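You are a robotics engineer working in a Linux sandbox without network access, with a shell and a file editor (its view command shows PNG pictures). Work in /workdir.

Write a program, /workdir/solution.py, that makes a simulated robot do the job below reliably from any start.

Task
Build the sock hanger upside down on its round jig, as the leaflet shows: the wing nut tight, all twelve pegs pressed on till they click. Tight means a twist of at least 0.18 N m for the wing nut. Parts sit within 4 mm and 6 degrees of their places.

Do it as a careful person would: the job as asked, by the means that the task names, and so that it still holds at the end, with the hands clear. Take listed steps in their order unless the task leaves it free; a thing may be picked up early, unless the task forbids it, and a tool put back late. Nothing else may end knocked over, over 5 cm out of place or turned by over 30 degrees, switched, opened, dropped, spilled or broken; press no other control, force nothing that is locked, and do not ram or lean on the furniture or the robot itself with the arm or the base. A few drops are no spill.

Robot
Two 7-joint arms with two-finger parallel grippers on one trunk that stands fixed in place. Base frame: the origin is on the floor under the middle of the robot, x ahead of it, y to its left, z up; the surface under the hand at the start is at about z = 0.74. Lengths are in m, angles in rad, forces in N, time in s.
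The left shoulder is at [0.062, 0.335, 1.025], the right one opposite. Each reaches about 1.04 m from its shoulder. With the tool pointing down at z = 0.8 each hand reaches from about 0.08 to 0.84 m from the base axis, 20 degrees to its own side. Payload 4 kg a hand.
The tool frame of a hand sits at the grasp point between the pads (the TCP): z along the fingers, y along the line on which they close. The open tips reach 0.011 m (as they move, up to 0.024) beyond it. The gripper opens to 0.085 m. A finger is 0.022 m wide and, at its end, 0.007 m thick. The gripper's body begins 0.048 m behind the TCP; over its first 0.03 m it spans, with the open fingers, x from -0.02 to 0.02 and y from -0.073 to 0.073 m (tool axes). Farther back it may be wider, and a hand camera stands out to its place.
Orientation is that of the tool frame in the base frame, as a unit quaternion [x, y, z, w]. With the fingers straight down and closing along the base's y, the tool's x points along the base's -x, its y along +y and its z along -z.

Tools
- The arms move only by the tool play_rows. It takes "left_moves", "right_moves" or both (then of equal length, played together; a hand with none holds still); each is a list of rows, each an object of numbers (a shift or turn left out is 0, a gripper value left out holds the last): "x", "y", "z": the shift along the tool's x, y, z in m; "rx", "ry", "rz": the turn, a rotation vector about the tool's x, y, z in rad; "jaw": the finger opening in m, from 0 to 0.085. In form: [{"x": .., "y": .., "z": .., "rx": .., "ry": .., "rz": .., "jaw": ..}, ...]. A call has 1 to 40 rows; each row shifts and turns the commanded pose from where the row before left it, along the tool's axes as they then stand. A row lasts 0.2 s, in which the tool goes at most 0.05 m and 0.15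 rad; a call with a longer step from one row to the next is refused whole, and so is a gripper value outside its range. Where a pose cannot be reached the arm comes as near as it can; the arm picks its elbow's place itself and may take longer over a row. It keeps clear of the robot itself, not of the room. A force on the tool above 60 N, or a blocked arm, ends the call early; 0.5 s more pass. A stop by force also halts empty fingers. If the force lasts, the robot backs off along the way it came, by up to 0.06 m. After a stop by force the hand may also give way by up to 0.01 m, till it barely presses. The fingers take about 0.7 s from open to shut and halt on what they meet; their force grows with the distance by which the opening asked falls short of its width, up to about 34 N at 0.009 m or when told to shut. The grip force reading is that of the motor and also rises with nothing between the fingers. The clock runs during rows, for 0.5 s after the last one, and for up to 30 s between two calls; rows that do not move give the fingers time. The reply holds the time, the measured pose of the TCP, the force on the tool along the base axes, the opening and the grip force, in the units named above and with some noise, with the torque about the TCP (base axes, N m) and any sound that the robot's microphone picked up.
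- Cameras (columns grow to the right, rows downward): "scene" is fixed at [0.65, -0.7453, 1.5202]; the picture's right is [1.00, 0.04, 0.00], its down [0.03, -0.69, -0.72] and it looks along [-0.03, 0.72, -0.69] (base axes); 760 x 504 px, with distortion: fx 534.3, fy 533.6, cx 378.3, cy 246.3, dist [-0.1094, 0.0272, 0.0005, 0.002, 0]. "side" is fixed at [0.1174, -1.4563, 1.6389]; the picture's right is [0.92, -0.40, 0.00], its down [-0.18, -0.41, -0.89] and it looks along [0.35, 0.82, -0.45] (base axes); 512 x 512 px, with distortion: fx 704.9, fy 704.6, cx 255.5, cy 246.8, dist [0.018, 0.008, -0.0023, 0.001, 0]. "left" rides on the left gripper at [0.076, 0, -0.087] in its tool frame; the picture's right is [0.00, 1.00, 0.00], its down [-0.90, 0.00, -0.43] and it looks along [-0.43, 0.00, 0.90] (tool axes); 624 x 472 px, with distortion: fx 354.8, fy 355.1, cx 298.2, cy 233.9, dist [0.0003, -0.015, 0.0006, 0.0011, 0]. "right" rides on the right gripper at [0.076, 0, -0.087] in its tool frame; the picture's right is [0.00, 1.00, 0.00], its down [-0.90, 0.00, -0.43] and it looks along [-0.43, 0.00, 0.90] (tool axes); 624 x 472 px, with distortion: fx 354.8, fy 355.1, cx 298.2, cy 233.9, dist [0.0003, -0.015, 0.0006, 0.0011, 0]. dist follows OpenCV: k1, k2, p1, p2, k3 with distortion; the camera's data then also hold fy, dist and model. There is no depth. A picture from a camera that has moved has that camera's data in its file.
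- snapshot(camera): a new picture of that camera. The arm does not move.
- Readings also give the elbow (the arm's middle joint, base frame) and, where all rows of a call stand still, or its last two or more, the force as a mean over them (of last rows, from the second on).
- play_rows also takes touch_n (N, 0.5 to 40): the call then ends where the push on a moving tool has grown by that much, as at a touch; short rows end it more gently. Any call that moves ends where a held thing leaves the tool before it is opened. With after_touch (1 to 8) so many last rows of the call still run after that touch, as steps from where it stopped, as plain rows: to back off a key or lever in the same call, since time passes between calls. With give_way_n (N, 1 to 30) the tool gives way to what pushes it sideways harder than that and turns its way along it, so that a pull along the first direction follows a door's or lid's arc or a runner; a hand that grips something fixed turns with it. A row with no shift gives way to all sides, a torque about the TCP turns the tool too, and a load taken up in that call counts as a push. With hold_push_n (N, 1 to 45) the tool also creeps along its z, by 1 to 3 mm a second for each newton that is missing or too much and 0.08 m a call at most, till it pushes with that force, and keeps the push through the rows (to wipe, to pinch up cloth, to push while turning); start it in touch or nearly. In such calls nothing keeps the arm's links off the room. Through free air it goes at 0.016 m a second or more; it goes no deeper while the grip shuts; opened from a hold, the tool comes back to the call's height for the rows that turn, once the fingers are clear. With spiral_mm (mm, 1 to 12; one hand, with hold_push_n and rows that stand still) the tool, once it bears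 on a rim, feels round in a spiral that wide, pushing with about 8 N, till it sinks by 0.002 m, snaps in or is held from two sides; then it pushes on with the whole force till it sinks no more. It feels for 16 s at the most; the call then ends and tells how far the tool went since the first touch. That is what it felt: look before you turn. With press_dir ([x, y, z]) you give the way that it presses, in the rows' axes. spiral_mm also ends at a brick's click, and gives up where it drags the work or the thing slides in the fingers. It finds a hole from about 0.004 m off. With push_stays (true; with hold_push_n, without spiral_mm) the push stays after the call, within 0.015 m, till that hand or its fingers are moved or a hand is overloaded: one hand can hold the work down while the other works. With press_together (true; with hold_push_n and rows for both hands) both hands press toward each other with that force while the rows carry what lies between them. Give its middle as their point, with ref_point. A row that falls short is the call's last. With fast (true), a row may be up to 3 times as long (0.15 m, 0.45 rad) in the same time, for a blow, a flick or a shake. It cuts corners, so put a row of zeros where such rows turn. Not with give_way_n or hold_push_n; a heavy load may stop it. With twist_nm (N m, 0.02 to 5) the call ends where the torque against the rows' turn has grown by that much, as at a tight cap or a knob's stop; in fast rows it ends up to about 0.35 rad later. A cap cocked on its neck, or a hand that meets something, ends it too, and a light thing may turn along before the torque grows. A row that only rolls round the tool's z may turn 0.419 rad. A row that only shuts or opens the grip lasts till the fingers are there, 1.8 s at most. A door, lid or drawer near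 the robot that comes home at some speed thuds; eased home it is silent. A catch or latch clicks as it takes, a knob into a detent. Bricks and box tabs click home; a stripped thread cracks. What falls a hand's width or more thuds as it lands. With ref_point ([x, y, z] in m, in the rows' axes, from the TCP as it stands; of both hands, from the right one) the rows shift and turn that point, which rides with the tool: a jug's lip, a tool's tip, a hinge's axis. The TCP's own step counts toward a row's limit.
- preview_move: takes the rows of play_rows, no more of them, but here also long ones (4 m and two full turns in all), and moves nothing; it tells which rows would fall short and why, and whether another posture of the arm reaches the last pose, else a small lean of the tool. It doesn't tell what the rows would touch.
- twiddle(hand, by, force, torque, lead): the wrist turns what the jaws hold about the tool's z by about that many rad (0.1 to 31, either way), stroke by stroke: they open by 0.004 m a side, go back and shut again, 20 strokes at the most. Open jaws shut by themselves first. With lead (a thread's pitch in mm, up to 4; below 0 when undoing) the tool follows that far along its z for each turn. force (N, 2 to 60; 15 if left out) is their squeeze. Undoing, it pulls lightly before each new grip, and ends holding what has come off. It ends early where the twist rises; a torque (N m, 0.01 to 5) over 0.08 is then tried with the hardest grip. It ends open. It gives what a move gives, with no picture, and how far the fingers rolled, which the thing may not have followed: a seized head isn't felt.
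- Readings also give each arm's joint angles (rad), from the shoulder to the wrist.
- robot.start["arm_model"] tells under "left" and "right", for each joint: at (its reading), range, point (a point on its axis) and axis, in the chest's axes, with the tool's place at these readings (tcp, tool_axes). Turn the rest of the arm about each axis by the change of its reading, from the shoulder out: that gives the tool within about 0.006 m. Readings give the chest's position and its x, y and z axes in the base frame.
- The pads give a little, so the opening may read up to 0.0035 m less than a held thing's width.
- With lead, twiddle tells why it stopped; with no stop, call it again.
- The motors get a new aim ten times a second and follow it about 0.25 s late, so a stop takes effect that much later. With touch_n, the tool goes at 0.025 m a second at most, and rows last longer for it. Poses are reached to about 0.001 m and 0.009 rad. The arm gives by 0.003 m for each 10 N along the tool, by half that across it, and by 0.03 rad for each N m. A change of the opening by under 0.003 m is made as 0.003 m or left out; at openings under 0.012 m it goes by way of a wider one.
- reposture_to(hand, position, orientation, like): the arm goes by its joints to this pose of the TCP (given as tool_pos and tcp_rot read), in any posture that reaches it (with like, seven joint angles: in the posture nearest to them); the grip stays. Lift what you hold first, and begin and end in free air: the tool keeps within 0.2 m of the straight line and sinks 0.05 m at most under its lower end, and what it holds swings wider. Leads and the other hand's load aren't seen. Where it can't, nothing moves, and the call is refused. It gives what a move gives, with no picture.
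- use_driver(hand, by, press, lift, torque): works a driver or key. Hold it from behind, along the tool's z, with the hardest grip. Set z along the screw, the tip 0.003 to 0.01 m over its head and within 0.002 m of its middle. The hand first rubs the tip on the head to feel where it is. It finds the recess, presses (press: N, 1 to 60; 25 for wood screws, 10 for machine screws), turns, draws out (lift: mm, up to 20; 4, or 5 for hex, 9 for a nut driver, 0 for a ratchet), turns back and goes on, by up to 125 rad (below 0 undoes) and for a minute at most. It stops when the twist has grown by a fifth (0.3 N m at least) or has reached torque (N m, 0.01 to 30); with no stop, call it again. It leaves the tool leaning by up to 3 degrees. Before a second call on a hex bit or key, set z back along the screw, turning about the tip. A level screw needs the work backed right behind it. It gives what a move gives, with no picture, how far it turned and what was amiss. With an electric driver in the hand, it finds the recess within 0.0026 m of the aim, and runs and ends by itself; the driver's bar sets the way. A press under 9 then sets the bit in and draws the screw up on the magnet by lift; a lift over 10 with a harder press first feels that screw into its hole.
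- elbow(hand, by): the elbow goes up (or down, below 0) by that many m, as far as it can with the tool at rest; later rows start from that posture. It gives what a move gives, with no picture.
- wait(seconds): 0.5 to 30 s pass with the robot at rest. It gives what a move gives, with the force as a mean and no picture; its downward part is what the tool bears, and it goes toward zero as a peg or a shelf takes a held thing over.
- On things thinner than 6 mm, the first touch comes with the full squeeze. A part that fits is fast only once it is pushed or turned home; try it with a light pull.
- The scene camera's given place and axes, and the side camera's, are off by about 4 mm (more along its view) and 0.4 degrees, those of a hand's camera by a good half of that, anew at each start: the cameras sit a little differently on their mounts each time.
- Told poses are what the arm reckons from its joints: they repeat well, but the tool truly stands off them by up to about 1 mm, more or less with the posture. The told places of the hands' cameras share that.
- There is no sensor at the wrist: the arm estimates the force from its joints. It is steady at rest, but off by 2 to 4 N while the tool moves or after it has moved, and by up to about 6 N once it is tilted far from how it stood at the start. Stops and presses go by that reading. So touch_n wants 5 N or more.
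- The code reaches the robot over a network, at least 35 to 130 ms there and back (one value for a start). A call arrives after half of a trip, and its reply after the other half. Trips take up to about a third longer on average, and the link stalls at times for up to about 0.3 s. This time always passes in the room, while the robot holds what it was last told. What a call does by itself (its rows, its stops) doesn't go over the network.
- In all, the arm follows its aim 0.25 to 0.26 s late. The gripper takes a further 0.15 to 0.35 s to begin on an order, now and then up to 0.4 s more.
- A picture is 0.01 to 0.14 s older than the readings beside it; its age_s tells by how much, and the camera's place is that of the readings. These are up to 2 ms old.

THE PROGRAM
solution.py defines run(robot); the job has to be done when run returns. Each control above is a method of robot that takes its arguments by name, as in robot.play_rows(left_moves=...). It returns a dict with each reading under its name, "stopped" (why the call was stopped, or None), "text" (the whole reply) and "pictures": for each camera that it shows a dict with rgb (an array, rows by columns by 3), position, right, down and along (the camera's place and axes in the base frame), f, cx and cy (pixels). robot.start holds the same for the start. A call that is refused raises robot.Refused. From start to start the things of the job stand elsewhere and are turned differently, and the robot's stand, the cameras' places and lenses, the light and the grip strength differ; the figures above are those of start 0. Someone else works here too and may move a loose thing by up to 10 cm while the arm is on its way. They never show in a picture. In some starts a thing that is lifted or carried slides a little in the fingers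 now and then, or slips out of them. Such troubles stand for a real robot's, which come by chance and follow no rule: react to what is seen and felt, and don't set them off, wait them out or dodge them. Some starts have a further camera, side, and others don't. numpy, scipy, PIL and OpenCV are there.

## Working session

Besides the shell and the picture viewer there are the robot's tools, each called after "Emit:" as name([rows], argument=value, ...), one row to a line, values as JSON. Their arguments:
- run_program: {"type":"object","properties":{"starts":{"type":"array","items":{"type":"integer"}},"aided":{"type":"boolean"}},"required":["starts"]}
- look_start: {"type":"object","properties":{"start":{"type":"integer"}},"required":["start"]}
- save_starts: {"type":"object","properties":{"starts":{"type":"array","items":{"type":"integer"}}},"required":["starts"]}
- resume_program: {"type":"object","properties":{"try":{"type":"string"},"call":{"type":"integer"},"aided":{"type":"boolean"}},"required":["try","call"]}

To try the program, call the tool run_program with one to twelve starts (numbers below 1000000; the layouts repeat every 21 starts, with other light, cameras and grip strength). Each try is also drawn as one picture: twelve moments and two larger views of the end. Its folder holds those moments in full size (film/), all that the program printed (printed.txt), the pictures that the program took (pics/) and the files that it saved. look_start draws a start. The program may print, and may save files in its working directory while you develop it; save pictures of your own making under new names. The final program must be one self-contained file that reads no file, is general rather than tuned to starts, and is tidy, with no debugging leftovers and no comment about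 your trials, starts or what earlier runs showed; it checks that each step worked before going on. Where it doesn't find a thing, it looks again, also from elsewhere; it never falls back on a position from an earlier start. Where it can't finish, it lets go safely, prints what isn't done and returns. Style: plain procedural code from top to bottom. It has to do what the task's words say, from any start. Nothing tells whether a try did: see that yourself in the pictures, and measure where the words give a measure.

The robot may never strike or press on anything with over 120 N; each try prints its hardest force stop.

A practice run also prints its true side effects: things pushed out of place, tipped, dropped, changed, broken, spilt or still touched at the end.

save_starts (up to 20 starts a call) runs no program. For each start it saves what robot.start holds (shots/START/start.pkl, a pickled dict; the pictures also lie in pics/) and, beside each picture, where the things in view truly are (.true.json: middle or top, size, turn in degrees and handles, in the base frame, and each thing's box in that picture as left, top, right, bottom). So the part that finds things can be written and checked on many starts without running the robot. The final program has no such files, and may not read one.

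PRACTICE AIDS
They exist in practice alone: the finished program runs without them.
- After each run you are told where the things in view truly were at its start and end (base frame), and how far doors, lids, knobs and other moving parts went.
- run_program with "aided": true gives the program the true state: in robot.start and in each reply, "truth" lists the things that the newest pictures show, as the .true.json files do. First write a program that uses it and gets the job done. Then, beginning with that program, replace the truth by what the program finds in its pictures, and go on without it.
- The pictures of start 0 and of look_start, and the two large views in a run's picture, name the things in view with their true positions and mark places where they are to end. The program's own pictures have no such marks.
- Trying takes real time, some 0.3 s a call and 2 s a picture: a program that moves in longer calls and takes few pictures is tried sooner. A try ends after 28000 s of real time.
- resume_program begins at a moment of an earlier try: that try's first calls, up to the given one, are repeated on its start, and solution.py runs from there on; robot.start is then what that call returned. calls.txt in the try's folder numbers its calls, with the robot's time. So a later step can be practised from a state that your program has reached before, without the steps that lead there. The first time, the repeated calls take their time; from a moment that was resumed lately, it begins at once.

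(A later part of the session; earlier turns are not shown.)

```bash
cd /workdir && cat src/a_base.py src/d_motion.py src/e_find.py
```

```text
"""Builds the sock hanger on its jig: six arms, the cover, the wing nut, then the inner and the outer pegs.

Every part is found in the hand cameras' pictures by fitting its shape to the edges seen there.
Poses are 4 x 4 matrices in the base frame; lengths are in m, except that shapes are drawn in mm.
"""
import contextlib
import functools
import itertools

import cv2
import numpy as np
from scipy.ndimage import minimum_filter1d
from scipy.spatial.transform import Rotation

MM = 0.001
DEG = np.pi / 180
UP = np.array([0.0, 0.0, 1.0])


# ---------------------------------------------------------------- frames

def frame(position=(0, 0, 0), rotvec=(0, 0, 0)):
    pose = np.eye(4)
    pose[:3, :3] = cv2.Rodrigues(np.array(rotvec, float))[0]
    pose[:3, 3] = position
    return pose


def spin(angle):
    return frame(rotvec=(0, 0, angle))


def raised(pose, height):
    return frame(height * UP) @ pose


def inv(pose):
    back = np.eye(4)
    back[:3, :3] = pose[:3, :3].T
    back[:3, 3] = -pose[:3, :3].T @ pose[:3, 3]
    return back


def apply(pose, points):
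    return np.asarray(points, float) @ pose[:3, :3].T + pose[:3, 3]


def rotvec_of(pose):
    return Rotation.from_matrix(pose[:3, :3]).as_rotvec()


def length(vectors):
    return np.linalg.norm(vectors, axis=-1)


def unit(vectors):
    return vectors / np.maximum(length(vectors), 1e-12)[..., None]


def azimuth(vector):
    return np.arctan2(vector[1], vector[0])


def level_way(angle):
    return np.array([np.cos(angle), np.sin(angle), 0.0])


def yaw_of(pose):
    return azimuth(pose[:3, 0])


def is_upright(pose, within=18 * DEG):
    return pose[2, 2] > np.cos(within)


def without(items, item):
    return [other for other in items if other is not item]


def nearest_turn(angle, wanted, period=2 * np.pi):
    return angle + period * np.round((wanted - angle) / period)


# ---------------------------------------------------------------- shapes

def circle(radius, x=0.0, y=0.0, corners=16):
    angles = 2 * np.pi * np.arange(corners) / corners
    return np.stack([x + radius * np.cos(angles), y + radius * np.sin(angles)], 1)


def turned(outline, angle):
    return np.array(outline, float) @ spin(angle)[:2, :2].T


def loop(outline, z):
    return [(x, y, z) for x, y in list(outline) + [outline[0]]]


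def prism(outline, low, high, top=None):
    return np.array([loop(outline, low)[:-1], loop(outline if top is None else top, high)[:-1]], float)


def box(x0, x1, y0, y1, low, high):
    return prism([(x0, y0), (x1, y0), (x1, y1), (x0, y1)], low, high)


def plate(profile, half_thickness, side=1):
    """A flat solid drawn in the x-z plane, mirrored in x where side is -1."""
    return prism(profile, -half_thickness, half_thickness)[..., [0, 2, 1]] * (side, 1, 1)


def shape(solids=(), lines=()):
    """A body made of convex solids (two rings of corners each) and of lines that show on it."""
    corners, edges, sides, planes, starts, marks = [], [], [], [], [], []
    for solid in solids:
        count, first, face = solid.shape[1], len(corners), len(planes)
        low, high = solid * MM
        normals = np.r_[np.cross(np.roll(low, -1, 0) - high, np.roll(high, -1, 0) - low),
                        [np.cross(ring, np.roll(ring, -1, 0)).sum(0) for ring in (low, high)]]
        anchors = np.r_[low, low[:1], high[:1]]
        normals = unit(normals * np.sign(((anchors - solid.mean((0, 1)) * MM) * normals).sum(1))[:, None])
        starts.append(face)
        planes += list(np.c_[normals, -(normals * anchors).sum(1)])
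        corners += list(low) + list(high)
        for i in range(count):
            j = (i + 1) % count
            edges += [(first + i, first + j), (first + count + i, first + count + j), (first + j, first + count + j)]
            sides += [(face + i, face + count), (face + i, face + count + 1), (face + i, face + j)]
    dots = [np.linspace(corners[a], corners[b], int(length(corners[a] - corners[b]) / (6 * MM)) + 2) for a, b in edges]
    dots += [solid.mean((0, 1))[None] * MM for solid in solids]
    for line in lines:
        marks += [(len(corners) + i, len(corners) + i + 1) for i in range(len(line) - 1)]
        corners += list(np.array(line, float) * MM)
    return {"solids": [solid.reshape(-1, 3) * MM for solid in solids], "corners": np.array(corners),
            "edges": np.array(edges, int).reshape(-1, 2), "sides": np.array(sides, int).reshape(-1, 2),
            "planes": np.array(planes).reshape(-1, 4), "starts": np.array(starts, int),
            "marks": np.array(marks, int).reshape(-1, 2),
            "dots": np.unique(np.concatenate(dots + [np.zeros((0, 3))]).round(5), axis=0)}


def first_hit(body, eye, points):
    """Where the rays from the eye to the points first meet the body, as a share of their length."""
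    if not body["solids"] or not len(points):
        return np.full(len(points), np.inf)
    normals = body["planes"][:, :3]
    rate = (points - eye) @ normals.T
    share = -(normals @ eye + body["planes"][:, 3]) / np.where(np.abs(rate) < 1e-12, 1e-12, rate)
    enter = np.maximum.reduceat(np.where(rate <= -1e-12, share, 0), body["starts"], axis=1)
    leave = np.minimum.reduceat(np.where(rate > -1e-12, share, np.inf), body["starts"], axis=1)
    return np.where(enter < leave, enter, np.inf).min(1)


def gap_between(body, pose, other, other_pose, enough=0.02):
    """The free space between two bodies, counted up to enough; below zero where they overlap."""
    gap = enough
    for solid, dots, relative in ((body, other["dots"], inv(pose) @ other_pose),
                                  (other, body["dots"], inv(other_pose) @ pose)):
        dots = apply(relative, dots)
        dots = dots[((dots > solid["corners"].min(0) - enough) & (dots < solid["corners"].max(0) + enough)).all(1)]
        if len(dots):
            heights = dots @ solid["planes"][:, :3].T + solid["planes"][:, 3]
            gap = min(gap, np.maximum.reduceat(heights, solid["starts"], axis=1).min())
    return gap


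# ---------------------------------------------------------------- moving a hand

DOWNWARD = np.diag([-1.0, 1.0, -1.0, 1.0])
WRIST = (0, 0, -0.3095)
SHORT_REACH, EASY_REACH, FULL_REACH = 0.28, 0.724, 0.7315
LEFTMOST = 0.63  # for the wrist: a wall runs along the table's left edge


class Stuck(Exception):
    """The job cannot go on."""


def hand_pose(position, yaw, pitch=0.0):
    """Fingers down, the camera looking along yaw; a positive pitch leans the wrist to the camera's side."""
    return frame(position, (0, 0, yaw)) @ frame(rotvec=(0, -pitch, 0)) @ DOWNWARD


def split(pose):
    """A tool pose as six numbers that blend well: position, lean about x and y, and yaw."""
    lean = unit(np.cross(UP, -pose[:3, 2])) * np.arccos(np.clip(-pose[2, 2], -1, 1))
    return np.r_[pose[:3, 3], lean[:2], yaw_of(frame(rotvec=-lean) @ pose @ DOWNWARD)]


def join(numbers):
    return frame(numbers[:3], (*numbers[3:5], 0)) @ spin(numbers[5]) @ DOWNWARD


def blend(start, goal, turn=None, step=0.04):
    """Poses from start to goal, a row apart; turn is the change of yaw, the short way if left out."""
    first, last = split(start), split(goal)
    last[5] = nearest_turn(last[5], first[5] + (turn or 0))
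    change = last - first
    count = int(max(length(change[:3]) / step, (length(change[3:5]) + abs(change[5])) / 0.14)) + 1
    return [join(first + change * k / count) for k in range(1, count + 1)]


def stretch(hand, pose):
    return length(apply(pose, WRIST) - hand["shoulder"])


def bearing(hand, pose):
    return azimuth(apply(pose, WRIST) - hand["shoulder"])


def outward_lean(hand, pose):
    """The angle by which the wrist leans away from the shoulder; below zero, the fingers point away from it."""
    return np.arcsin(-pose[:3, 2] @ level_way(bearing(hand, pose)))


def within_reach(hand, pose):
    """The pose, shifted level as far as it takes to keep the wrist off the wall and where the arm can bring it."""
    wrist = apply(pose, WRIST)
    out = np.minimum(wrist, (np.inf, LEFTMOST, np.inf)) - hand["shoulder"]
    span = np.clip(length(out[:2]), *np.sqrt(np.maximum(np.square([SHORT_REACH, FULL_REACH]) - out[2] ** 2, 0.04)))
    return frame((hand["shoulder"] + span * level_way(azimuth(out)) - wrist) * (1, 1, 0)) @ pose


def take_readings(job, reply):
    for name in ("left", "right"):
        job[name].update(pose=frame(reply[name + "_tool_pos"], Rotation.from_quat(reply[name + "_tcp_rot"]).as_rotvec()),
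                         opening=reply[name + "_opening"], joints=np.array(reply[name + "_joint angles"]),
                         force=np.array(reply[name + "_force"]), elbow=np.array(reply[name + "_elbow"]))
    job["heard"] += "".join(line for line in reply.get("text", "").splitlines() if line.startswith("heard"))
    return reply


def play(job, hand, rows, **options):
    for start in range(0, len(rows), 40):
        reply = take_readings(job, job["robot"].play_rows(**{hand["name"] + "_moves": rows[start:start + 40]}, **options))
        if reply["stopped"]:
            break
    return reply


def rows_through(start, poses, step=0.045):
    rows = []
    for goal in poses:
        for pose in blend(start, goal, step=step):
            change = inv(start) @ pose
            rows.append(dict(zip(("x", "y", "z", "rx", "ry", "rz"), np.r_[change[:3, 3], rotvec_of(change)].tolist())))
            start = pose
    return rows


def move(job, hand, *poses, jaw=None, step=0.045, **options):
    """Takes the tool through the poses and lets it come to rest."""
    rows = rows_through(hand["pose"], poses, step) + [{"x": 0.0}] * 2
    if jaw is not None:
        rows[0]["jaw"] = jaw
    return play(job, hand, rows, **options)


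def set_jaw(job, hand, opening):
    return play(job, hand, [{"jaw": opening}])


def wound_yaw(hand):
    """The tool's yaw, with whole turns counted as the last joint is wound."""
    return nearest_turn(split(hand["pose"])[5], bearing(hand, hand["pose"]) + np.pi + hand["roll sense"] * hand["joints"][6])


def roll(job, hand, angle, step=0.4, **options):
    """Turns the tool about its own axis, clockwise as seen from above."""
    count = int(abs(angle) / step) + 1
    return play(job, hand, [{"rz": angle / count}] * count + [{"x": 0.0}], **options)


def carry_lift(job, pose, load):
    """How far the tool has to rise for the fingers and their load to pass over everything."""
    points = [(x, y, 0.025) for x in (-0.012, 0.012) for y in (-0.05, 0.05)] + [(0.1, 0, -0.08)]
    if load:
        points = np.r_[points, apply(inv(load["grasp"]), load["part"]["body"]["corners"])]
    return max(0.0, job["ceiling"] - apply(pose, points)[:, 2].min())


def way_across(job, hand, goal):
    """Poses over everything, from above the hand to above the goal, turning the way that the last joint's range allows."""
    turn = nearest_turn(split(goal)[5], bearing(hand, goal) + np.pi) - wound_yaw(hand)
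    start, end = (raised(pose, carry_lift(job, pose, hand["load"])) for pose in (hand["pose"], goal))
    return [within_reach(hand, raised(pose, carry_lift(job, pose, hand["load"]))) for pose in [start] + blend(start, end, turn)]


def pose_at(job, hand, joints):
    """The tool's pose at these joint angles."""
    model, pose = hand["model"], frame(job["robot"].start["chest position"])
    for point, axis, change in zip(model["point"], model["axis"], joints - model["at"]):
        pose = pose @ frame(point, change * np.array(axis)) @ inv(frame(point))
    return pose @ frame(model["tcp"], rotvec_of(np.transpose(model["tool_axes"])))


def turn_wrist_back(job, hand):
    """Where the wrist has flipped over, lifts the hand and takes the arm back to its first posture. False if it has not."""
    if hand["joints"][5] > -0.6:
        return False
    move(job, hand, within_reach(hand, raised(hand["pose"], carry_lift(job, hand["pose"], hand["load"]) + 0.05)))
    for joints in np.linspace(hand["joints"] * (1, 0.7, 1, 1, 1, 1, 0.9), hand["model"]["at"][:6] + [0], 8):
        pose = pose_at(job, hand, joints)
        with contextlib.suppress(job["robot"].Refused):
            take_readings(job, job["robot"].reposture_to(hand=hand["name"], position=pose[:3, 3].tolist(), like=joints.tolist(),
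                                                         orientation=Rotation.from_matrix(pose[:3, :3]).as_quat().tolist()))
    return True


def keep_elbow_up(job, hand):
    """Raises the elbow where it has drifted outward, toward the room."""
    outward = np.sign(hand["shoulder"][1]) * level_way(bearing(hand, hand["pose"]) + 90 * DEG)
    if (hand["elbow"] - hand["shoulder"]) @ outward > 0.13:
        with contextlib.suppress(job["robot"].Refused):
            take_readings(job, job["robot"].elbow(hand=hand["name"], by=0.2))


def travel(job, hand, goal, jaw):
    """Takes the empty hand up, across and down to the goal."""
    keep_elbow_up(job, hand)
    move(job, hand, *way_across(job, hand, goal), within_reach(hand, goal), jaw=jaw)
    if turn_wrist_back(job, hand):
        move(job, hand, *way_across(job, hand, goal), within_reach(hand, goal))


def park(job, hand):
    travel(job, hand, hand_pose(hand["shoulder"] * (1, 1.2, 1) + (0.36, 0, 0.03), np.pi), OPEN)


def change_hands(job):
    """Parks the hand that is at work and gives the work to the other one."""
    park(job, job["hand"])
    job["hand"] = job["left"] if job["hand"] is job["right"] else job["right"]


def look(job, hand):
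    view = make_view(job["robot"].snapshot(camera=hand["name"])["pictures"][hand["name"]], hand)
    hand["pose"] = view["tool"]
    return view


def look_from(job, hand, target, distance, swing=0.0, pitch=-22 * DEG, lean=0.0):
    """A picture with the target in the part of the view that the fingers leave free; lean takes it from the side."""
    pose = hand_pose(target, azimuth(hand["shoulder"] - target) + swing, pitch) @ frame(rotvec=(lean, 0, 0))
    travel(job, hand, pose @ frame(-MOUNT[:3, 3] - distance * np.array([-0.24, 0, 0.97])), OPEN)
    return look(job, hand)


# ---------------------------------------------------------------- keeping track of the hanger

GOOD_FIT = 0.55


def find_hub(job, hand):
    """Finds the hub, and from it and the open pads how this hand's camera really sits."""
    floor = job["table"] + JIG_HEIGHT
    guesses = [job["hub"][:2, 3]] * 2 if "hub" in job else []
    for x, y in guesses + [(0.68, 0), (0.62, 0.15), (0.62, -0.15), (0.78, 0), (0.55, 0)]:
        places = [job["hub"]] if guesses else likely_places(
            look_from(job, hand, np.array([x, y, floor]), 0.3), HUB_DISC, np.eye(4), floor, [])
        guesses = guesses[1:]
        if not places:
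            continue
        views = [look_from(job, hand, places[0][:3, 3], 0.17, swing * DEG) for swing in (-50, 50)]
        hub, _ = max((locate(views[:1], HUB, places[0] @ spin(turn * DEG), (4, 4, 8, 0.2, 0.2, 6), widths=(20, 10, 5, 2))
                      for turn in range(0, 60, 12)), key=best_fit)

        def frames(x):
            return [frame(six[:3] * MM, six[3:] * DEG) for six in x.reshape(-1, 6)]

        def poses_for(x):
            shift, mount, *slack = frames(x)
            return ([view["tool"] @ inv(error @ mount) @ inv(view["tool"]) @ hub @ shift for view, error in zip(views, slack)]
                    + [view["tool"] @ inv(mount) for view in views])

        sights = [(view, HUB, [(view["fingers"], view["tool"], False)]) for view in views] + [(view, PADS, []) for view in views]
        spread = np.r_[3, 3, 3, 0.1, 0.1, 3, 2.5, 2.5, 2.5, 0.3, 0.3, 0.3, [0.3, 0.3, 0.3, 0.1, 0.1, 0.05] * 2]
        x, shares, _ = fit(sights, poses_for, spread, (28, 18, 10, 5, 3, 2, 2))
        if shares.min() > GOOD_FIT:
            shift, hand["mount error"], *_ = frames(x)
            job["hub"] = frame((hub @ shift)[:3, 3]) @ spin(yaw_of(hub @ shift))
            job["table"] = job["hub"][2, 3] - JIG_HEIGHT
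            job["ceiling"] = job["hub"][2, 3] + BOLT_TOP + 0.008
            return
    raise Stuck("the hub was not found")


def new_place(part, seat, on=None):
    """A place for a part, on the hub or on another part; play is how the part stands off it once it is in."""
    return {"part": part, "seat": seat, "on": on, "play": np.eye(4)}


def where(job, place):
    return where(job, place["on"]) @ place["seat"] @ place["play"] if place else job["hub"]


def built(job, part):
    return [place for place in job["built"] if place["part"] is part]


def built_bodies(job, besides=None):
    return [(place["part"]["body"], where(job, place)) for place in without(job["built"], besides)]


def jig_body(job, sunk=0.0):
    return JIG, frame(job["hub"][:3, 3] - sunk * UP)


def screening(bodies):
    return [(body, pose, False) for body, pose in bodies]


def follow_hub(job, view, hidden_by=(), widest=16):
    """Notes where the hub now stands in the jig, and the arms and the cover on the hub: all of them have some play.

    They are sought up to widest pixels away. Gives the share of edges that fit, for the hub and for each of those parts.
    """
    places = built(job, ARM) + built(job, COVER)

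    def plays_for(x):
        return [frame((a * MM, b * MM, 0), (0, 0, yaw_of(place["play"]) + turn * DEG))
                for place, (a, b, turn) in zip(places, x[4:].reshape(-1, 3))]

    def poses_for(x):
        hub = job["hub"] @ frame(x[:3] * MM, (0, 0, x[3] * DEG))
        return [hub] + [hub @ place["seat"] @ play for place, play in zip(places, plays_for(x))]

    in_front = [(view["fingers"], view["tool"]), *hidden_by]
    sights = [(view, place["part"] if place else HUB, screening(in_front + built_bodies(job, place))) for place in [None] + places]
    spread = np.r_[1.5, 1.5, 1.2, 1.5, [0.25, 0.25, 1.5] * len(places)]
    x, shares, _ = max((fit(sights, poses_for, spread, widths) for widths in ((6, 3, 2, 2), (widest, widest // 2 + 2, 6, 3, 2, 2))),
                       key=lambda result: result[1].sum())
    if shares.max() > GOOD_FIT:
        job["hub"] = raised(poses_for(x)[0], -x[2] * MM)
        for place, play in zip(places, plays_for(x)):
            place["play"] = play
    return shares


def look_over(job, hand):
    """Looks at the whole hanger from two sides, and from further ones till it has been seen well twice."""
    seen = 0
    for swing in (-60, 60, 0, -100, 100):
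        seen += follow_hub(job, look_from(job, hand, job["hub"][:3, 3], 0.24, swing * DEG), widest=30).mean() > 0.45
        if seen == 2:
            return
    raise Stuck("the hanger is no longer seen in its jig")


# ---------------------------------------------------------------- finding loose parts

ON_FLOOR = (3, 3, 0.4, 0.15, 0.15, 5)
ANYHOW = (4, 4, 8, 10, 10, 10)


def middle_of(thing):
    return apply(thing["pose"], thing["part"]["middle"])


def bottom_of(thing):
    return apply(thing["pose"], thing["part"]["body"]["corners"])[:, 2].min()


def on_jig(job, thing):
    return bottom_of(thing) > job["hub"][2, 3] - 0.02 and off_centre(job, middle_of(thing)) < JIG_RADIUS + 0.01


def off_centre(job, point):
    return length(point[:2] - job["hub"][:2, 3])


def loose(job, part):
    return [thing for thing in job["loose"] if thing["part"] is part]


def loose_bodies(job, besides=None):
    return [(thing["part"]["body"], thing["pose"]) for thing in without(job["loose"], besides)]


def missing(job, part):
    return part["count"] - len(built(job, part)) - len(loose(job, part))


def note_things(job, part, found):
    """Adds finds to the loose things; of two that overlap, the one that fits its pictures better stays.

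    An arm on its side also passes for an upright one, but not the other way round, so it is given a start.
    """
    for pose, share in sorted(found, key=best_fit, reverse=True):
        find = {"part": part, "pose": pose, "merit": share + 0.15 * (part is ARM and not is_upright(pose))}
        middle, height = middle_of(find), bottom_of(find) - job["table"] - JIG_HEIGHT * on_jig(job, find)
        if (share < (0.4 if part is PEG and is_upright(pose) else GOOD_FIT)
                or not -5 * MM < height < 0.025 or middle[0] < 0.45 or length(middle[:2]) > 1.05
                or any(gap_between(part["body"], pose, body, place) < -2.5 * MM for body, place in built_bodies(job))):
            continue
        rivals = [thing for thing in loose(job, part) if gap_between(part["body"], pose, part["body"], thing["pose"]) < -1.5 * MM]
        if all(find["merit"] > thing["merit"] for thing in rivals):
            job["loose"] = functools.reduce(without, rivals, job["loose"]) + [find]


def scan(job, views, part, thorough):
    """Notes the parts of this kind that the views show upright; if thorough, any new ones, however and wherever they lie."""
    known = built_bodies(job) + (loose_bodies(job) if thorough else [])
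    rests = part["rests"] if thorough else [np.eye(4)]
    heights = [0] + [BOARD_HEIGHT] * (thorough or part is PEG) + [JIG_HEIGHT] * thorough
    for rest, height, view in itertools.product(rests, heights, views):
        floor, screens, found = job["table"] + height, known + [jig_body(job)] * (height < JIG_HEIGHT), []
        for pose in search(view, part, rest, floor, screens):
            settled, share = locate(views, part, pose, ON_FLOOR, screening(screens), widths=(4, 2, 2))
            found.append((raised(settled, floor - bottom_of({"part": part, "pose": settled})), share))
            if thorough and share < 0.75:
                propped, share = locate(views, part, pose, ANYHOW, screening(screens), widths=(16, 10, 6, 3, 2, 2))
                found.append((propped, share - 0.1))
        note_things(job, part, found)


def beside_jig(job, hand, ahead, aside):
    """A point of the table on the hand's own side of the jig."""
    return job["hub"][:3, 3] + (ahead, np.sign(hand["shoulder"][1]) * aside, -JIG_HEIGHT)


def lookouts(job, hand):
    """Where to look for a missing part, as (target, swing, pitch): from above, then under the jig, then from aside."""
    centre, side, lost_at = job["hub"][:3, 3], np.sign(hand["shoulder"][1]), job["lost at"]
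    targets = [centre] + [beside_jig(job, hand, *place) for place in ((-0.08, 0.26), (0.13, 0.24), (0, 0.45))]
    under = [centre + 0.11 * level_way(side * way * DEG) - JIG_HEIGHT * UP for way in (150, 100, 70)]
    if lost_at is not None:
        targets, under = (sorted(points, key=lambda point: length((point - lost_at)[:2])) for points in (targets, under))
    first = [lost_at] if lost_at is not None and side * lost_at[1] > -JIG_RADIUS else []
    return ([(target, (0, 40, -40)[len(job["tried"]) % 3] * DEG, -22 * DEG) for target in first]
            + [(target, 0, -22 * DEG) for target in targets]
            + [(target, azimuth(centre - target) - azimuth(hand["shoulder"] - target), 25 * DEG) for target in under]
            + [(target, swing * DEG, -22 * DEG) for target in targets[:3] for swing in (60, -60)])


def hunt(job, hand, part):
    """Looks for the parts of this kind that are missing, first where one was lost, then all round on the hand's side."""
    def look_round(target, swing, pitch, further):
        height = JIG_HEIGHT * (off_centre(job, target) < JIG_RADIUS and target[2] > job["table"] + 0.05)
        target = np.r_[target[:2], job["table"] + height]
        views = [look_from(job, hand, target, job["ceiling"] - target[2] + further, swing, pitch + more * DEG, lean * DEG)
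                 for more, lean in ((0, 25), (17, 0), (0, -25))]
        scan(job, views, part, True)

    for target, swing, pitch in lookouts(job, hand):
        if missing(job, part) <= 0:
            break
        known = job["loose"]
        look_round(target, swing, pitch, 0.14 if target is job["lost at"] else 0.19)
        for thing in functools.reduce(without, known, job["loose"]):
            if length((middle_of(thing) - target)[:2]) > 0.05:
                job["loose"] = without(job["loose"], thing)
                look_round(middle_of(thing), swing, pitch, 0.14)
    job["lost at"] = None


def survey(job, hand, parts):
    """Finds the parts of these kinds that are laid out on the hand's side of the jig."""
    for ahead, aside, pitch in ((-0.08, 0.28, -16), (0.13, 0.26, -24)):
        views = [look_from(job, hand, beside_jig(job, hand, ahead, aside), 0.34, 0, pitch * DEG, lean * DEG)
                 for lean in (0, -20 * np.sign(hand["shoulder"][1]))]
        for part in parts:
            scan(job, views, part, False)
    for part in parts:
        hunt(job, hand, part)


def note_loss(job, position, thing=None):
    job["lost at"], job["loose"] = position, without(job["loose"], thing)


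def look_again(job, hand, thing):
    """Refines a loose thing's pose from where the hand stands. False if it is not there."""
    others = screening(built_bodies(job) + ([] if on_jig(job, thing) else [jig_body(job)]))
    others += [(other["part"]["body"], other["pose"], other["part"] is thing["part"]) for other in without(job["loose"], thing)]
    pose, share = locate([look(job, hand)], thing["part"], thing["pose"], ON_FLOOR, others)
    if share < 0.33:
        note_loss(job, middle_of(thing), thing)
        return False
    thing["pose"] = raised(pose, thing["pose"][2, 3] - pose[2, 3])
    return True
```

```bash
cd /workdir && cat src/f_plan.py src/g_handle.py
```

```text
# ---------------------------------------------------------------- choosing grasps

STANDOFF = 0.05
STEEPEST_LEAN = 63 * DEG


def grasp_at(point, lowest, width, opening, yaw, pitch):
    """A way to hold a part: the pads meet it at this point and end at the height lowest (mm, in the part's frame)."""
    aside = 3.5 * np.clip(pitch / 15, -1, 1) * (point[2] - lowest < 8)
    depth = (point[2] - lowest - (8.5 - abs(aside)) * abs(np.sin(pitch * DEG))) / np.cos(pitch * DEG)
    contact = np.array([aside * MM, 0, tip_length(width) - depth * MM])
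    return {"grasp": hand_pose(np.array(point) * MM, yaw * DEG, pitch * DEG) @ frame(-contact),
            "contact": contact, "width": width, "opening": opening, "give": 3.5 * MM}


def fitting_grasps(part):
    """The grasps by which a part can be put in its place, the best first."""
    if part is ARM:
        return [grasp_at((48, 0, 6), 2, 0.0128, opening, 0, pitch) for opening in (0.032, 0.022) for pitch in (-5, 5, 15, 20)]
    if part is COVER:
        return [grasp_at((0, 0, 5), 1.5, 0.053, 0.072, yaw, pitch) for pitch in (-10, -20, -28) for yaw in range(0, 360, 15)]
    if part is NUT:
        return [grasp_at((0, 0, 10), 1.5, 0.0175, 0.036, yaw, 0) for yaw in (0, 180)]
    return [grasp_at((0, 0, 56), 43, 0.0114, 0.028, yaw, pitch) for pitch in (-15, -25, -32, -38) for yaw in (0, 180)]


def rough_grasps(thing):
    """Grasps from all sides on a thing as it lies, roomy and deep ones first. They only serve to move it."""
    pose, dots = thing["pose"], apply(thing["pose"], thing["part"]["body"]["dots"]) / MM
    yaws = yaw_of(pose) + np.arange(0, 360, 15) * DEG
    for (depth, room), grip in itertools.product(((6.3, 13), (6.3, 7), (3.5, 9)), thing["part"]["grips"]):
        point = apply(pose, np.array(grip) * MM) / MM
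        lowest = max(bottom_of(thing) / MM + 1.5, point[2] - depth)
        seen = [turned((dots - point)[dots[:, 2] > lowest, :2], -yaw) for yaw in yaws]
        spans = [np.r_[0, flat[np.abs(flat[:, 0]) < 11, 1]] for flat in seen]
        widths = np.array([np.ptp(span) for span in spans])
        squeezed = minimum_filter1d(widths, 5, mode="wrap")
        for k, pitch in itertools.product(np.argsort(widths), (-15, -30, 0, -45, 15, -60)):
            if 3 < widths[k] < min(squeezed[k] + 5, 72):
                centre = point + level_way(yaws[k] + 90 * DEG) * (spans[k].min() + widths[k] / 2)
                hold = grasp_at(centre, lowest, round(squeezed[k]) * MM, round(widths[k] + room) * MM, yaws[k] / DEG, pitch)
                yield dict(hold, grasp=inv(pose) @ hold["grasp"], give=6 * MM)


def fallen_grasps(thing):
    """Grasps across a part that lies on its side, with the hand at all sorts of leans."""
    (point, width), pose = thing["part"]["pinch"], thing["pose"]
    point = apply(pose, np.array(point) * MM) / MM
    lowest = max(bottom_of(thing) / MM + 1.5, point[2] - 7)
    for pitch, yaw in itertools.product((0,) if thing["part"] is ARM else (-45, -55, -35, -25, -10, 0, 15), (0, 180)):
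        hold = grasp_at(point, lowest, width, width + 0.016, azimuth(pose[:3, 2]) / DEG + yaw, pitch)
        yield dict(hold, grasp=inv(pose) @ hold["grasp"], give=6 * MM)


def obstacles(job, thing=None):
    """All that is known to stand about, except this loose thing; what it lies on is set a little lower."""
    jig = jig_body(job, 4 * MM if thing and on_jig(job, thing) else 0)
    return [jig, (HUB["body"], job["hub"])] + built_bodies(job) + job["board"] + loose_bodies(job, thing)


def is_clear(job, body, poses, thing, margin):
    others = obstacles(job, thing)
    return all(gap_between(body, pose, other, place, max(margin, MM)) >= margin for pose in poses for other, place in others)


def reaches(job, hand, tool, load, limit):
    """Whether the arm can take up this pose and go up from it, clear of the wall and without bending the wrist too far."""
    spans = [stretch(hand, pose) for pose in (tool, raised(tool, carry_lift(job, tool, load)))]
    return (SHORT_REACH < min(spans) and max(spans) < limit and apply(tool, WRIST)[1] < LEFTMOST
            and outward_lean(hand, tool) < 27 * DEG and -tool[2, 2] > np.cos(STEEPEST_LEAN))


def backed_off(job, tool, distance=STANDOFF):
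    """The tool drawn back along its axis by this distance, and further where it reaches under the jig."""
    under = max(JIG_RADIUS + 0.02 - off_centre(job, tool[:3, 3]), 0) * (tool[2, 3] < job["hub"][2, 3])
    return tool @ frame((0, 0, -distance - under))


def way_in_is_clear(job, thing, tool, opening, margin):
    body, ready = hand_shape(opening), backed_off(job, tool)
    above = raised(ready, carry_lift(job, ready, None))
    room = np.where(body["corners"][:, 2] < -0.04, 0.01, -MM)
    return ((apply(tool, body["corners"])[:, 2] > job["table"] + room).all() and is_clear(job, body, [tool], thing, margin)
            and is_clear(job, body, blend(tool, ready, step=0.015) + blend(ready, above, step=0.02), thing, margin))


def way_out(job, hand, thing, hold, limit, margin):
    """The poses by which the hand lifts a loose thing, or None if it cannot take it so."""
    body, tool, load = thing["part"]["body"], thing["pose"] @ hold["grasp"], dict(hold, part=thing["part"])
    if not (reaches(job, hand, tool, load, limit) and way_in_is_clear(job, thing, tool, hold["opening"], margin)):
        return None
    room = min(gap_between(body, thing["pose"], other, place, 4 * MM) for other, place in obstacles(job, thing)) - MM
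    outward = unit((tool[:3, 3] - job["hub"][:3, 3]) * (1, 1, 0))
    for slide in (0, 0.02, 0.04, 0.07, 0.1):
        low = [raised(tool, 3 * MM), frame(slide * outward) @ raised(tool, 3 * MM)]
        high = raised(low[1], carry_lift(job, low[1], load))
        path = blend(*low, step=0.01) + blend(low[1], high, step=0.01)
        if (is_clear(job, body, [step @ inv(hold["grasp"]) for step in path[2:]], thing, min(room, 2 * MM) if slide else room)
                and is_clear(job, hand_shape(hold["width"]), path[::2], thing, min(margin, 2 * MM))):
            return low + [raised(low[1], 0.015)]
    return None


def like_poses(job, place):
    return [where(job, place) @ spin(turn * DEG) for turn in place["part"]["turns"]]


def plan_fitting(job, hand, thing, place, margin):
    """A grasp by which a loose thing can go straight to this place."""
    part, goals = thing["part"], like_poses(job, place)
    limit = FULL_REACH if part is NUT else EASY_REACH
    for hold in fitting_grasps(part) if is_upright(thing["pose"]) else ():
        if (any(reaches(job, hand, goal @ hold["grasp"], dict(hold, part=part), limit) for goal in goals)
                and way_out(job, hand, thing, hold, EASY_REACH, margin)):
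            return hold
    return None


def handy_place(job, hand):
    return beside_jig(job, hand, 0.04, abs(hand["shoulder"][1]))


def free_spots(job, hand, part, pose, room, turns):
    """Where a part, in this attitude but turned by one of the turns, would lie on the table with room round it."""
    points = [beside_jig(job, hand, x, y)
              for x in np.arange(-0.1, 0.15, 0.02) for y in np.arange(0.17, 0.53, 0.025) if np.hypot(x, y) > 0.21]
    thing = {"part": part, "pose": pose}
    centred = frame(-np.r_[middle_of(thing)[:2], bottom_of(thing)]) @ pose
    for point in sorted(points, key=lambda point: length(point - handy_place(job, hand))):
        for turn in turns:
            spot = {"part": part, "pose": frame(point) @ spin(turn * DEG) @ centred, "merit": 1.0}
            if is_clear(job, part["body"], [spot["pose"]], spot, room):
                yield spot


def righted(pose, slack=0.0):
    """The pose, tipped back the shortest way till it is upright but for slack."""
    tilt = np.arccos(np.clip(pose[2, 2], -1, 1))
    return frame(rotvec=unit(np.cross(pose[:3, 2], UP)) * max(tilt - slack, 0)) @ pose


def was_tried(job, tool):
    return any(length(tool[:3, 3] - other[:3, 3]) < 6 * MM and length(rotvec_of(inv(tool) @ other)) < 20 * DEG for other in job["tried"])


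def usable(job, hand, thing, holds, margin):
    """The first few of the holds by which the hand can lift the thing and which have not failed on it before."""
    holds = (hold for hold in holds if not was_tried(job, thing["pose"] @ hold["grasp"]))
    return list(itertools.islice((hold for hold in holds if way_out(job, hand, thing, hold, EASY_REACH, margin)), 12))


def spot_for(job, hand, thing, holds, pose, suits):
    """One of the holds, and a spot that suits, on which the hand can set the thing down in the attitude of this pose.

    The fingers are kept from pointing along the forearm there, where the wrist may flip over.
    """
    job = dict(job, loose=without(job["loose"], thing))
    upward = [hold for hold in holds if -(pose @ hold["grasp"])[2, 2] > np.cos(STEEPEST_LEAN)]
    for spot in free_spots(job, hand, thing["part"], pose, 0.015, (0, 30, -30, 60, -60, 90, -90, 135, -135, 180)) if upward else ():
        fitting = [hold for hold in upward if reaches(job, hand, spot["pose"] @ hold["grasp"], None, EASY_REACH)
                   and outward_lean(hand, spot["pose"] @ hold["grasp"]) > -31 * DEG]
        for hold in fitting if fitting and suits(job, spot) else ():
            if way_out(job, hand, spot, hold, EASY_REACH, 0.01):
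                return hold, spot
    return None


def plan_shift(job, hand, thing, place, margin):
    """A grasp and a spot by which an awkward thing can be set upright where it is easy to take.

    A fallen one that cannot be stood up from where it lies is first laid down where it can.
    """
    def easy_to_take(job, spot):
        return not is_upright(spot["pose"], 2 * DEG) or plan_fitting(job, hand, spot, place, 0.01)

    def stand_up(job, thing, margin=0.01):
        upright = righted(thing["pose"], thing["part"]["slack"] * DEG)
        holds = [hold for hold in fallen_grasps(thing) if -(upright @ hold["grasp"])[2, 2] > np.cos(STEEPEST_LEAN)]
        return spot_for(job, hand, thing, usable(job, hand, thing, holds, margin), upright, easy_to_take)

    if is_upright(thing["pose"]):
        holds = usable(job, hand, thing, itertools.chain(fitting_grasps(thing["part"]), rough_grasps(thing)), margin)
        return spot_for(job, hand, thing, holds, righted(thing["pose"]), easy_to_take)
    return stand_up(job, thing, margin) or spot_for(
        job, hand, thing, usable(job, hand, thing, itertools.chain(fallen_grasps(thing), rough_grasps(thing)), margin),
        thing["pose"], stand_up)


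def plan_drag(job, hand, thing):
    """A pose in which the shut fingertips press on a low thing, and the shift that draws it into the open."""
    def room_after(pull, heights):
        return min(gap_between(body, raised(frame(pull) @ pose, height), other, place, 0.06)
                   for height in heights for other, place in obstacles(job, thing)[int(on_jig(job, thing)):])

    body, pose, middle = thing["part"]["body"], thing["pose"], middle_of(thing)
    if middle[2] > bottom_of(thing) + 0.02:
        return None
    above = middle + 0.014 * level_way(azimuth(middle - job["hub"][:3, 3])) * (thing["part"] is COVER) + 0.1 * UP
    point = above - UP * min(first_hit(body, apply(inv(pose), above), apply(inv(pose), [above - UP]))[0], 0.1)
    least = min(room_after(0 * UP, [0]) - MM, 2 * MM)
    pulls = [reach * level_way(way * DEG) for reach in (0.06, 0.03) for way in range(0, 360, 20)]
    pulls = [pull for pull in pulls if all(room_after(pull * k, [0]) > least for k in (0.25, 0.5, 0.75, 1)) and (
        off_centre(job, middle + pull) < JIG_RADIUS - 0.03 if on_jig(job, thing)
        else off_centre(job, middle + pull) > min(off_centre(job, middle) + 0.015, 0.25) and (middle + pull)[0] > 0.53)]
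    pulls.sort(key=lambda pull: 0.5 * length(middle + pull - handy_place(job, hand)) * (not on_jig(job, thing)) - room_after(pull, [0, 0.075]))
    for lean, way, yaw in itertools.product((10, 20, 28, 36, 45, 53, 60), range(0, 360, 20), range(0, 360, 30)) if pulls else ():
        tool = join(np.r_[0, 0, 0, lean * DEG * level_way(way * DEG)[:2], yaw * DEG])
        tips = apply(tool, [(x, y, tip_length(0)) for x in (-0.011, 0.011) for y in (-0.007, 0.007)])
        tool[:3, 3] = point - tips[tips[:, 2] < tips[:, 2].min() + MM].mean(0)
        if (reaches(job, hand, tool, None, EASY_REACH) and not was_tried(job, tool)
                and way_in_is_clear(job, thing, raised(tool, 3 * MM), 0.0, 3 * MM)):
            for pull in pulls[:8]:
                path = [frame(pull * k) @ raised(tool, 3 * MM) for k in (1, 0.7, 0.35)]
                if (reaches(job, hand, path[0], None, EASY_REACH) and is_clear(job, hand_shape(0.0), path, thing, 3 * MM)
                        and way_in_is_clear(job, thing, path[0], 0.0, 3 * MM)):
                    return tool, pull
    return None


# ---------------------------------------------------------------- taking and carrying parts

FIRMLY_HELD = (0.8, 0.4, 0.4, 0.5, 0.4, 0.5)
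SLID = (4, 0.3, 4, 0.4, 8, 0.6)
SLIDING_WAY = np.array([(0.0, 1.0)])  # a part that slides between the pads moves up or down in the picture
TOUCH = 14


def let_go(job, hand):
    set_jaw(job, hand, hand["load"]["opening"])
    hand["load"] = None
    move(job, hand, within_reach(hand, backed_off(job, hand["pose"], 0.03)))


def still_holds(job, hand):
    """Whether the load is still between the fingers; if not, the hand opens and counts as empty."""
    load = hand["load"]
    if load and (abs(hand["opening"] - load["width"]) > load["give"] or hand["opening"] < 1.5 * MM):
        note_loss(job, hand["pose"][:3, 3])
        let_go(job, hand)
    return bool(hand["load"])


def pick_up(job, hand, thing, hold, margin):
    """Looks at the thing from close by, goes down round it, grips and lifts it. False if the hand ends empty."""
    travel(job, hand, backed_off(job, thing["pose"] @ hold["grasp"]), hold["opening"])
    path = look_again(job, hand, thing) and way_out(job, hand, thing, hold, FULL_REACH, margin - MM)
    tool = thing["pose"] @ hold["grasp"]
    if path:
        job["loose"] = without(job["loose"], thing)
        hand["load"] = dict(hold, part=thing["part"])
        move(job, hand, tool @ frame((0, 0, -0.035)))
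        move(job, hand, tool @ frame((0, 0, -0.004)), touch_n=TOUCH)
        if length(hand["pose"][:3, 3] - tool[:3, 3]) > 7 * MM:
            note_loss(job, middle_of(thing))
            let_go(job, hand)
    if hand["load"]:
        move(job, hand, tool)
        hand["load"]["grasp"] = hold["grasp"] @ frame((inv(tool) @ hand["pose"])[:3, 3] * (1, 0, 1))
        set_jaw(job, hand, 0.0)
    if still_holds(job, hand):
        move(job, hand, *path, step=0.025)
    if not still_holds(job, hand):
        job["tried"].append(tool)
    return bool(hand["load"])


def spare_height(job, pose, load):
    """How far the hand and its load could come down from this pose and still pass over what stands near."""
    points = apply(pose, np.r_[hand_shape(load["width"])["dots"], apply(inv(load["grasp"]), load["part"]["body"]["dots"])])
    spare = points[:, 2].min() - job["table"] - 0.02
    for body, place in obstacles(job):
        corners = apply(place, body["corners"])
        middle = (corners.min(0) + corners.max(0))[:2] / 2
        near = length(points[:, :2] - middle) < length(corners[:, :2] - middle).max() + 0.025
        spare = min(spare, points[near, 2].min(initial=np.inf) - corners[:, 2].max())
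    return spare - 0.015


def carry(job, hand, goal):
    """Takes the load to above the goal, no higher than it has to go, so that it cannot fall far. False if it is lost."""
    poses = way_across(job, hand, goal)
    level = max(goal[2, 3], *(pose[2, 3] - spare_height(job, pose, hand["load"]) for pose in poses))
    move(job, hand, *(raised(pose, min(level - pose[2, 3], 0)) for pose in poses))
    if still_holds(job, hand) and turn_wrist_back(job, hand):
        move(job, hand, *way_across(job, hand, goal))
    return still_holds(job, hand)


def carry_to_jig(job, hand, goal):
    """Turns the load beside the jig and takes it over the rim from there, well away from the table's edge."""
    here, gate = hand["pose"][:3, 3], beside_jig(job, hand, 0.04, 0.26)
    gate = np.array([max(here[0], gate[0]), max(here[1], gate[1], key=abs), job["table"]])
    return ((off_centre(job, here) < JIG_RADIUS or carry(job, hand, frame(gate - goal[:3, 3]) @ goal))
            and carry(job, hand, goal))


def put_down(job, hand, spot, in_doubt=False):
    """Lowers the load onto a spot till it touches the table, and lets go. Unless surely upright, it is looked for afresh."""
    tool = spot["pose"] @ hand["load"]["grasp"]
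    if carry(job, hand, tool):
        move(job, hand, raised(tool, 0.015))
    if still_holds(job, hand):
        move(job, hand, raised(tool, -1.5 * MM), touch_n=TOUCH)
    if still_holds(job, hand):
        let_go(job, hand)
        job["loose"].append(spot)
        if in_doubt or not is_upright(spot["pose"], 2 * DEG):
            note_loss(job, middle_of(spot), spot)


def give_back(job, hand):
    """Puts a load that cannot be fitted as it is held back on the table, so that it can be taken afresh."""
    load = hand["load"]
    spots = list(free_spots(job, hand, load["part"], righted(hand["pose"] @ inv(load["grasp"])), 0.02, range(0, 360, 45)))
    spot = next((spot for spot in spots if way_out(job, hand, spot, load, EASY_REACH, 0.01)), spots[0])
    put_down(job, hand, spot, in_doubt=True)


def drag(job, hand, thing, tool, pull):
    """Presses the shut fingertips on a thing and draws it along."""
    expected = middle_of(thing)
    travel(job, hand, backed_off(job, tool), 0.0)
    if look_again(job, hand, thing) and length(middle_of(thing) - expected) < 5 * MM:
        move(job, hand, raised(tool, 5 * MM), touch_n=TOUCH)
        move(job, hand, raised(tool, -5 * MM), step=0.002, touch_n=6)
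        pressing = raised(hand["pose"], -1.5 * MM)
        move(job, hand, pressing, frame(pull) @ pressing, step=0.008)
        move(job, hand, backed_off(job, hand["pose"]))
        note_loss(job, expected + pull, thing)
    job["tried"].append(tool)


def work_on(job, hand, things, places):
    """Picks one of the things up for one of the places, which it gives; failing that, makes one easier to take.

    Gives None if the hand ends empty, and False if there is nothing that it can do.
    """
    for margin in (3 * MM, MM):
        for thing, place in itertools.product(things, places):
            if hold := plan_fitting(job, hand, thing, place, margin):
                return place if pick_up(job, hand, thing, hold, margin) else None
        for thing in things:
            if plan := plan_shift(job, hand, thing, places[0], margin):
                return put_down(job, hand, plan[1]) if pick_up(job, hand, thing, plan[0], margin) else None
    for thing in things:
        if plan := plan_drag(job, hand, thing):
            return drag(job, hand, thing, *plan)
    return False


def fetch(job, hand, places):
    """Picks up a part for one of the places and gives that place; None if this hand cannot get one."""
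    part, dead_ends = places[0]["part"], 0
    for _ in range(12):
        if job["lost at"] is not None:
            hunt(job, hand, part)
        things = sorted(loose(job, part), key=lambda thing: off_centre(job, middle_of(thing)))
        outcome = work_on(job, hand, [thing for thing in things if on_jig(job, thing)], places)
        if outcome is False:
            outcome = work_on(job, hand, [thing for thing in things if not on_jig(job, thing)], places)
        if outcome:
            return outcome
        if outcome is False and dead_ends:
            break
        if outcome is False:
            dead_ends += 1
            note_loss(job, middle_of(things[0]) if things else job["hub"][:3, 3], things[0] if things else None)
    return None


def sight(job, hand):
    """Measures, in one picture, how the load lies in the fingers and where the hanger stands. False unless both are seen."""
    view, load = look(job, hand), hand["load"]
    expected, pivot = view["tool"] @ inv(load["grasp"]), view["tool"] @ frame(load["contact"])
    held, share = locate([view], load["part"], expected, FIRMLY_HELD, pivot=pivot, widths=(6, 3, 2, 2), ways=SLIDING_WAY)
    if share < (0.5 if load["part"] is PEG else 0.7):
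        seeds = [pivot @ frame(rotvec=(0, turn * DEG, 0)) @ inv(pivot) @ expected for turn in (0, -12, 12)]
        slid, slid_share = max((locate([view], load["part"], seed, SLID, pivot=pivot, widths=widths, ways=SLIDING_WAY)
                                for seed in seeds for widths in ((10, 6, 3, 2, 2), (30, 16, 8, 4, 2, 2))), key=best_fit)
        if slid_share > max(0.7, share + 0.2):
            held, share = slid, slid_share
    if share > 0.25:
        load["grasp"] = inv(held) @ view["tool"]
    return follow_hub(job, view, [(load["part"]["body"], held)]).max() > 0.35 and share > 0.25


def off_place(job, hand, place):
    """How the load stands off its place: sideways, in height and in angle."""
    relative = inv(where(job, place)) @ hand["pose"] @ inv(hand["load"]["grasp"])
    return length(relative[:2, 3]), relative[2, 3], length(rotvec_of(relative))


def line_up(job, hand, place, height):
    """Brings the load to this height straight over its place. False if that fails; the load may then be lost."""
    def goal():
        return raised(where(job, place), height) @ hand["load"]["grasp"]

    if not carry_to_jig(job, hand, raised(goal(), 0.02)):
        return False
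    for attempt in range(7):
        if not (still_holds(job, hand) and sight(job, hand) and reaches(job, hand, goal(), None, FULL_REACH + 8 * MM)):
            return False
        aside, above, angle = off_place(job, hand, place)
        if aside < (0.3 + 0.2 * attempt) * MM and abs(above - height) < 2 * MM and angle < 1.5 * DEG:
            return True
        move(job, hand, raised(goal(), hand["pose"][2, 3] - goal()[2, 3]), goal(), step=0.015)
    return False
```

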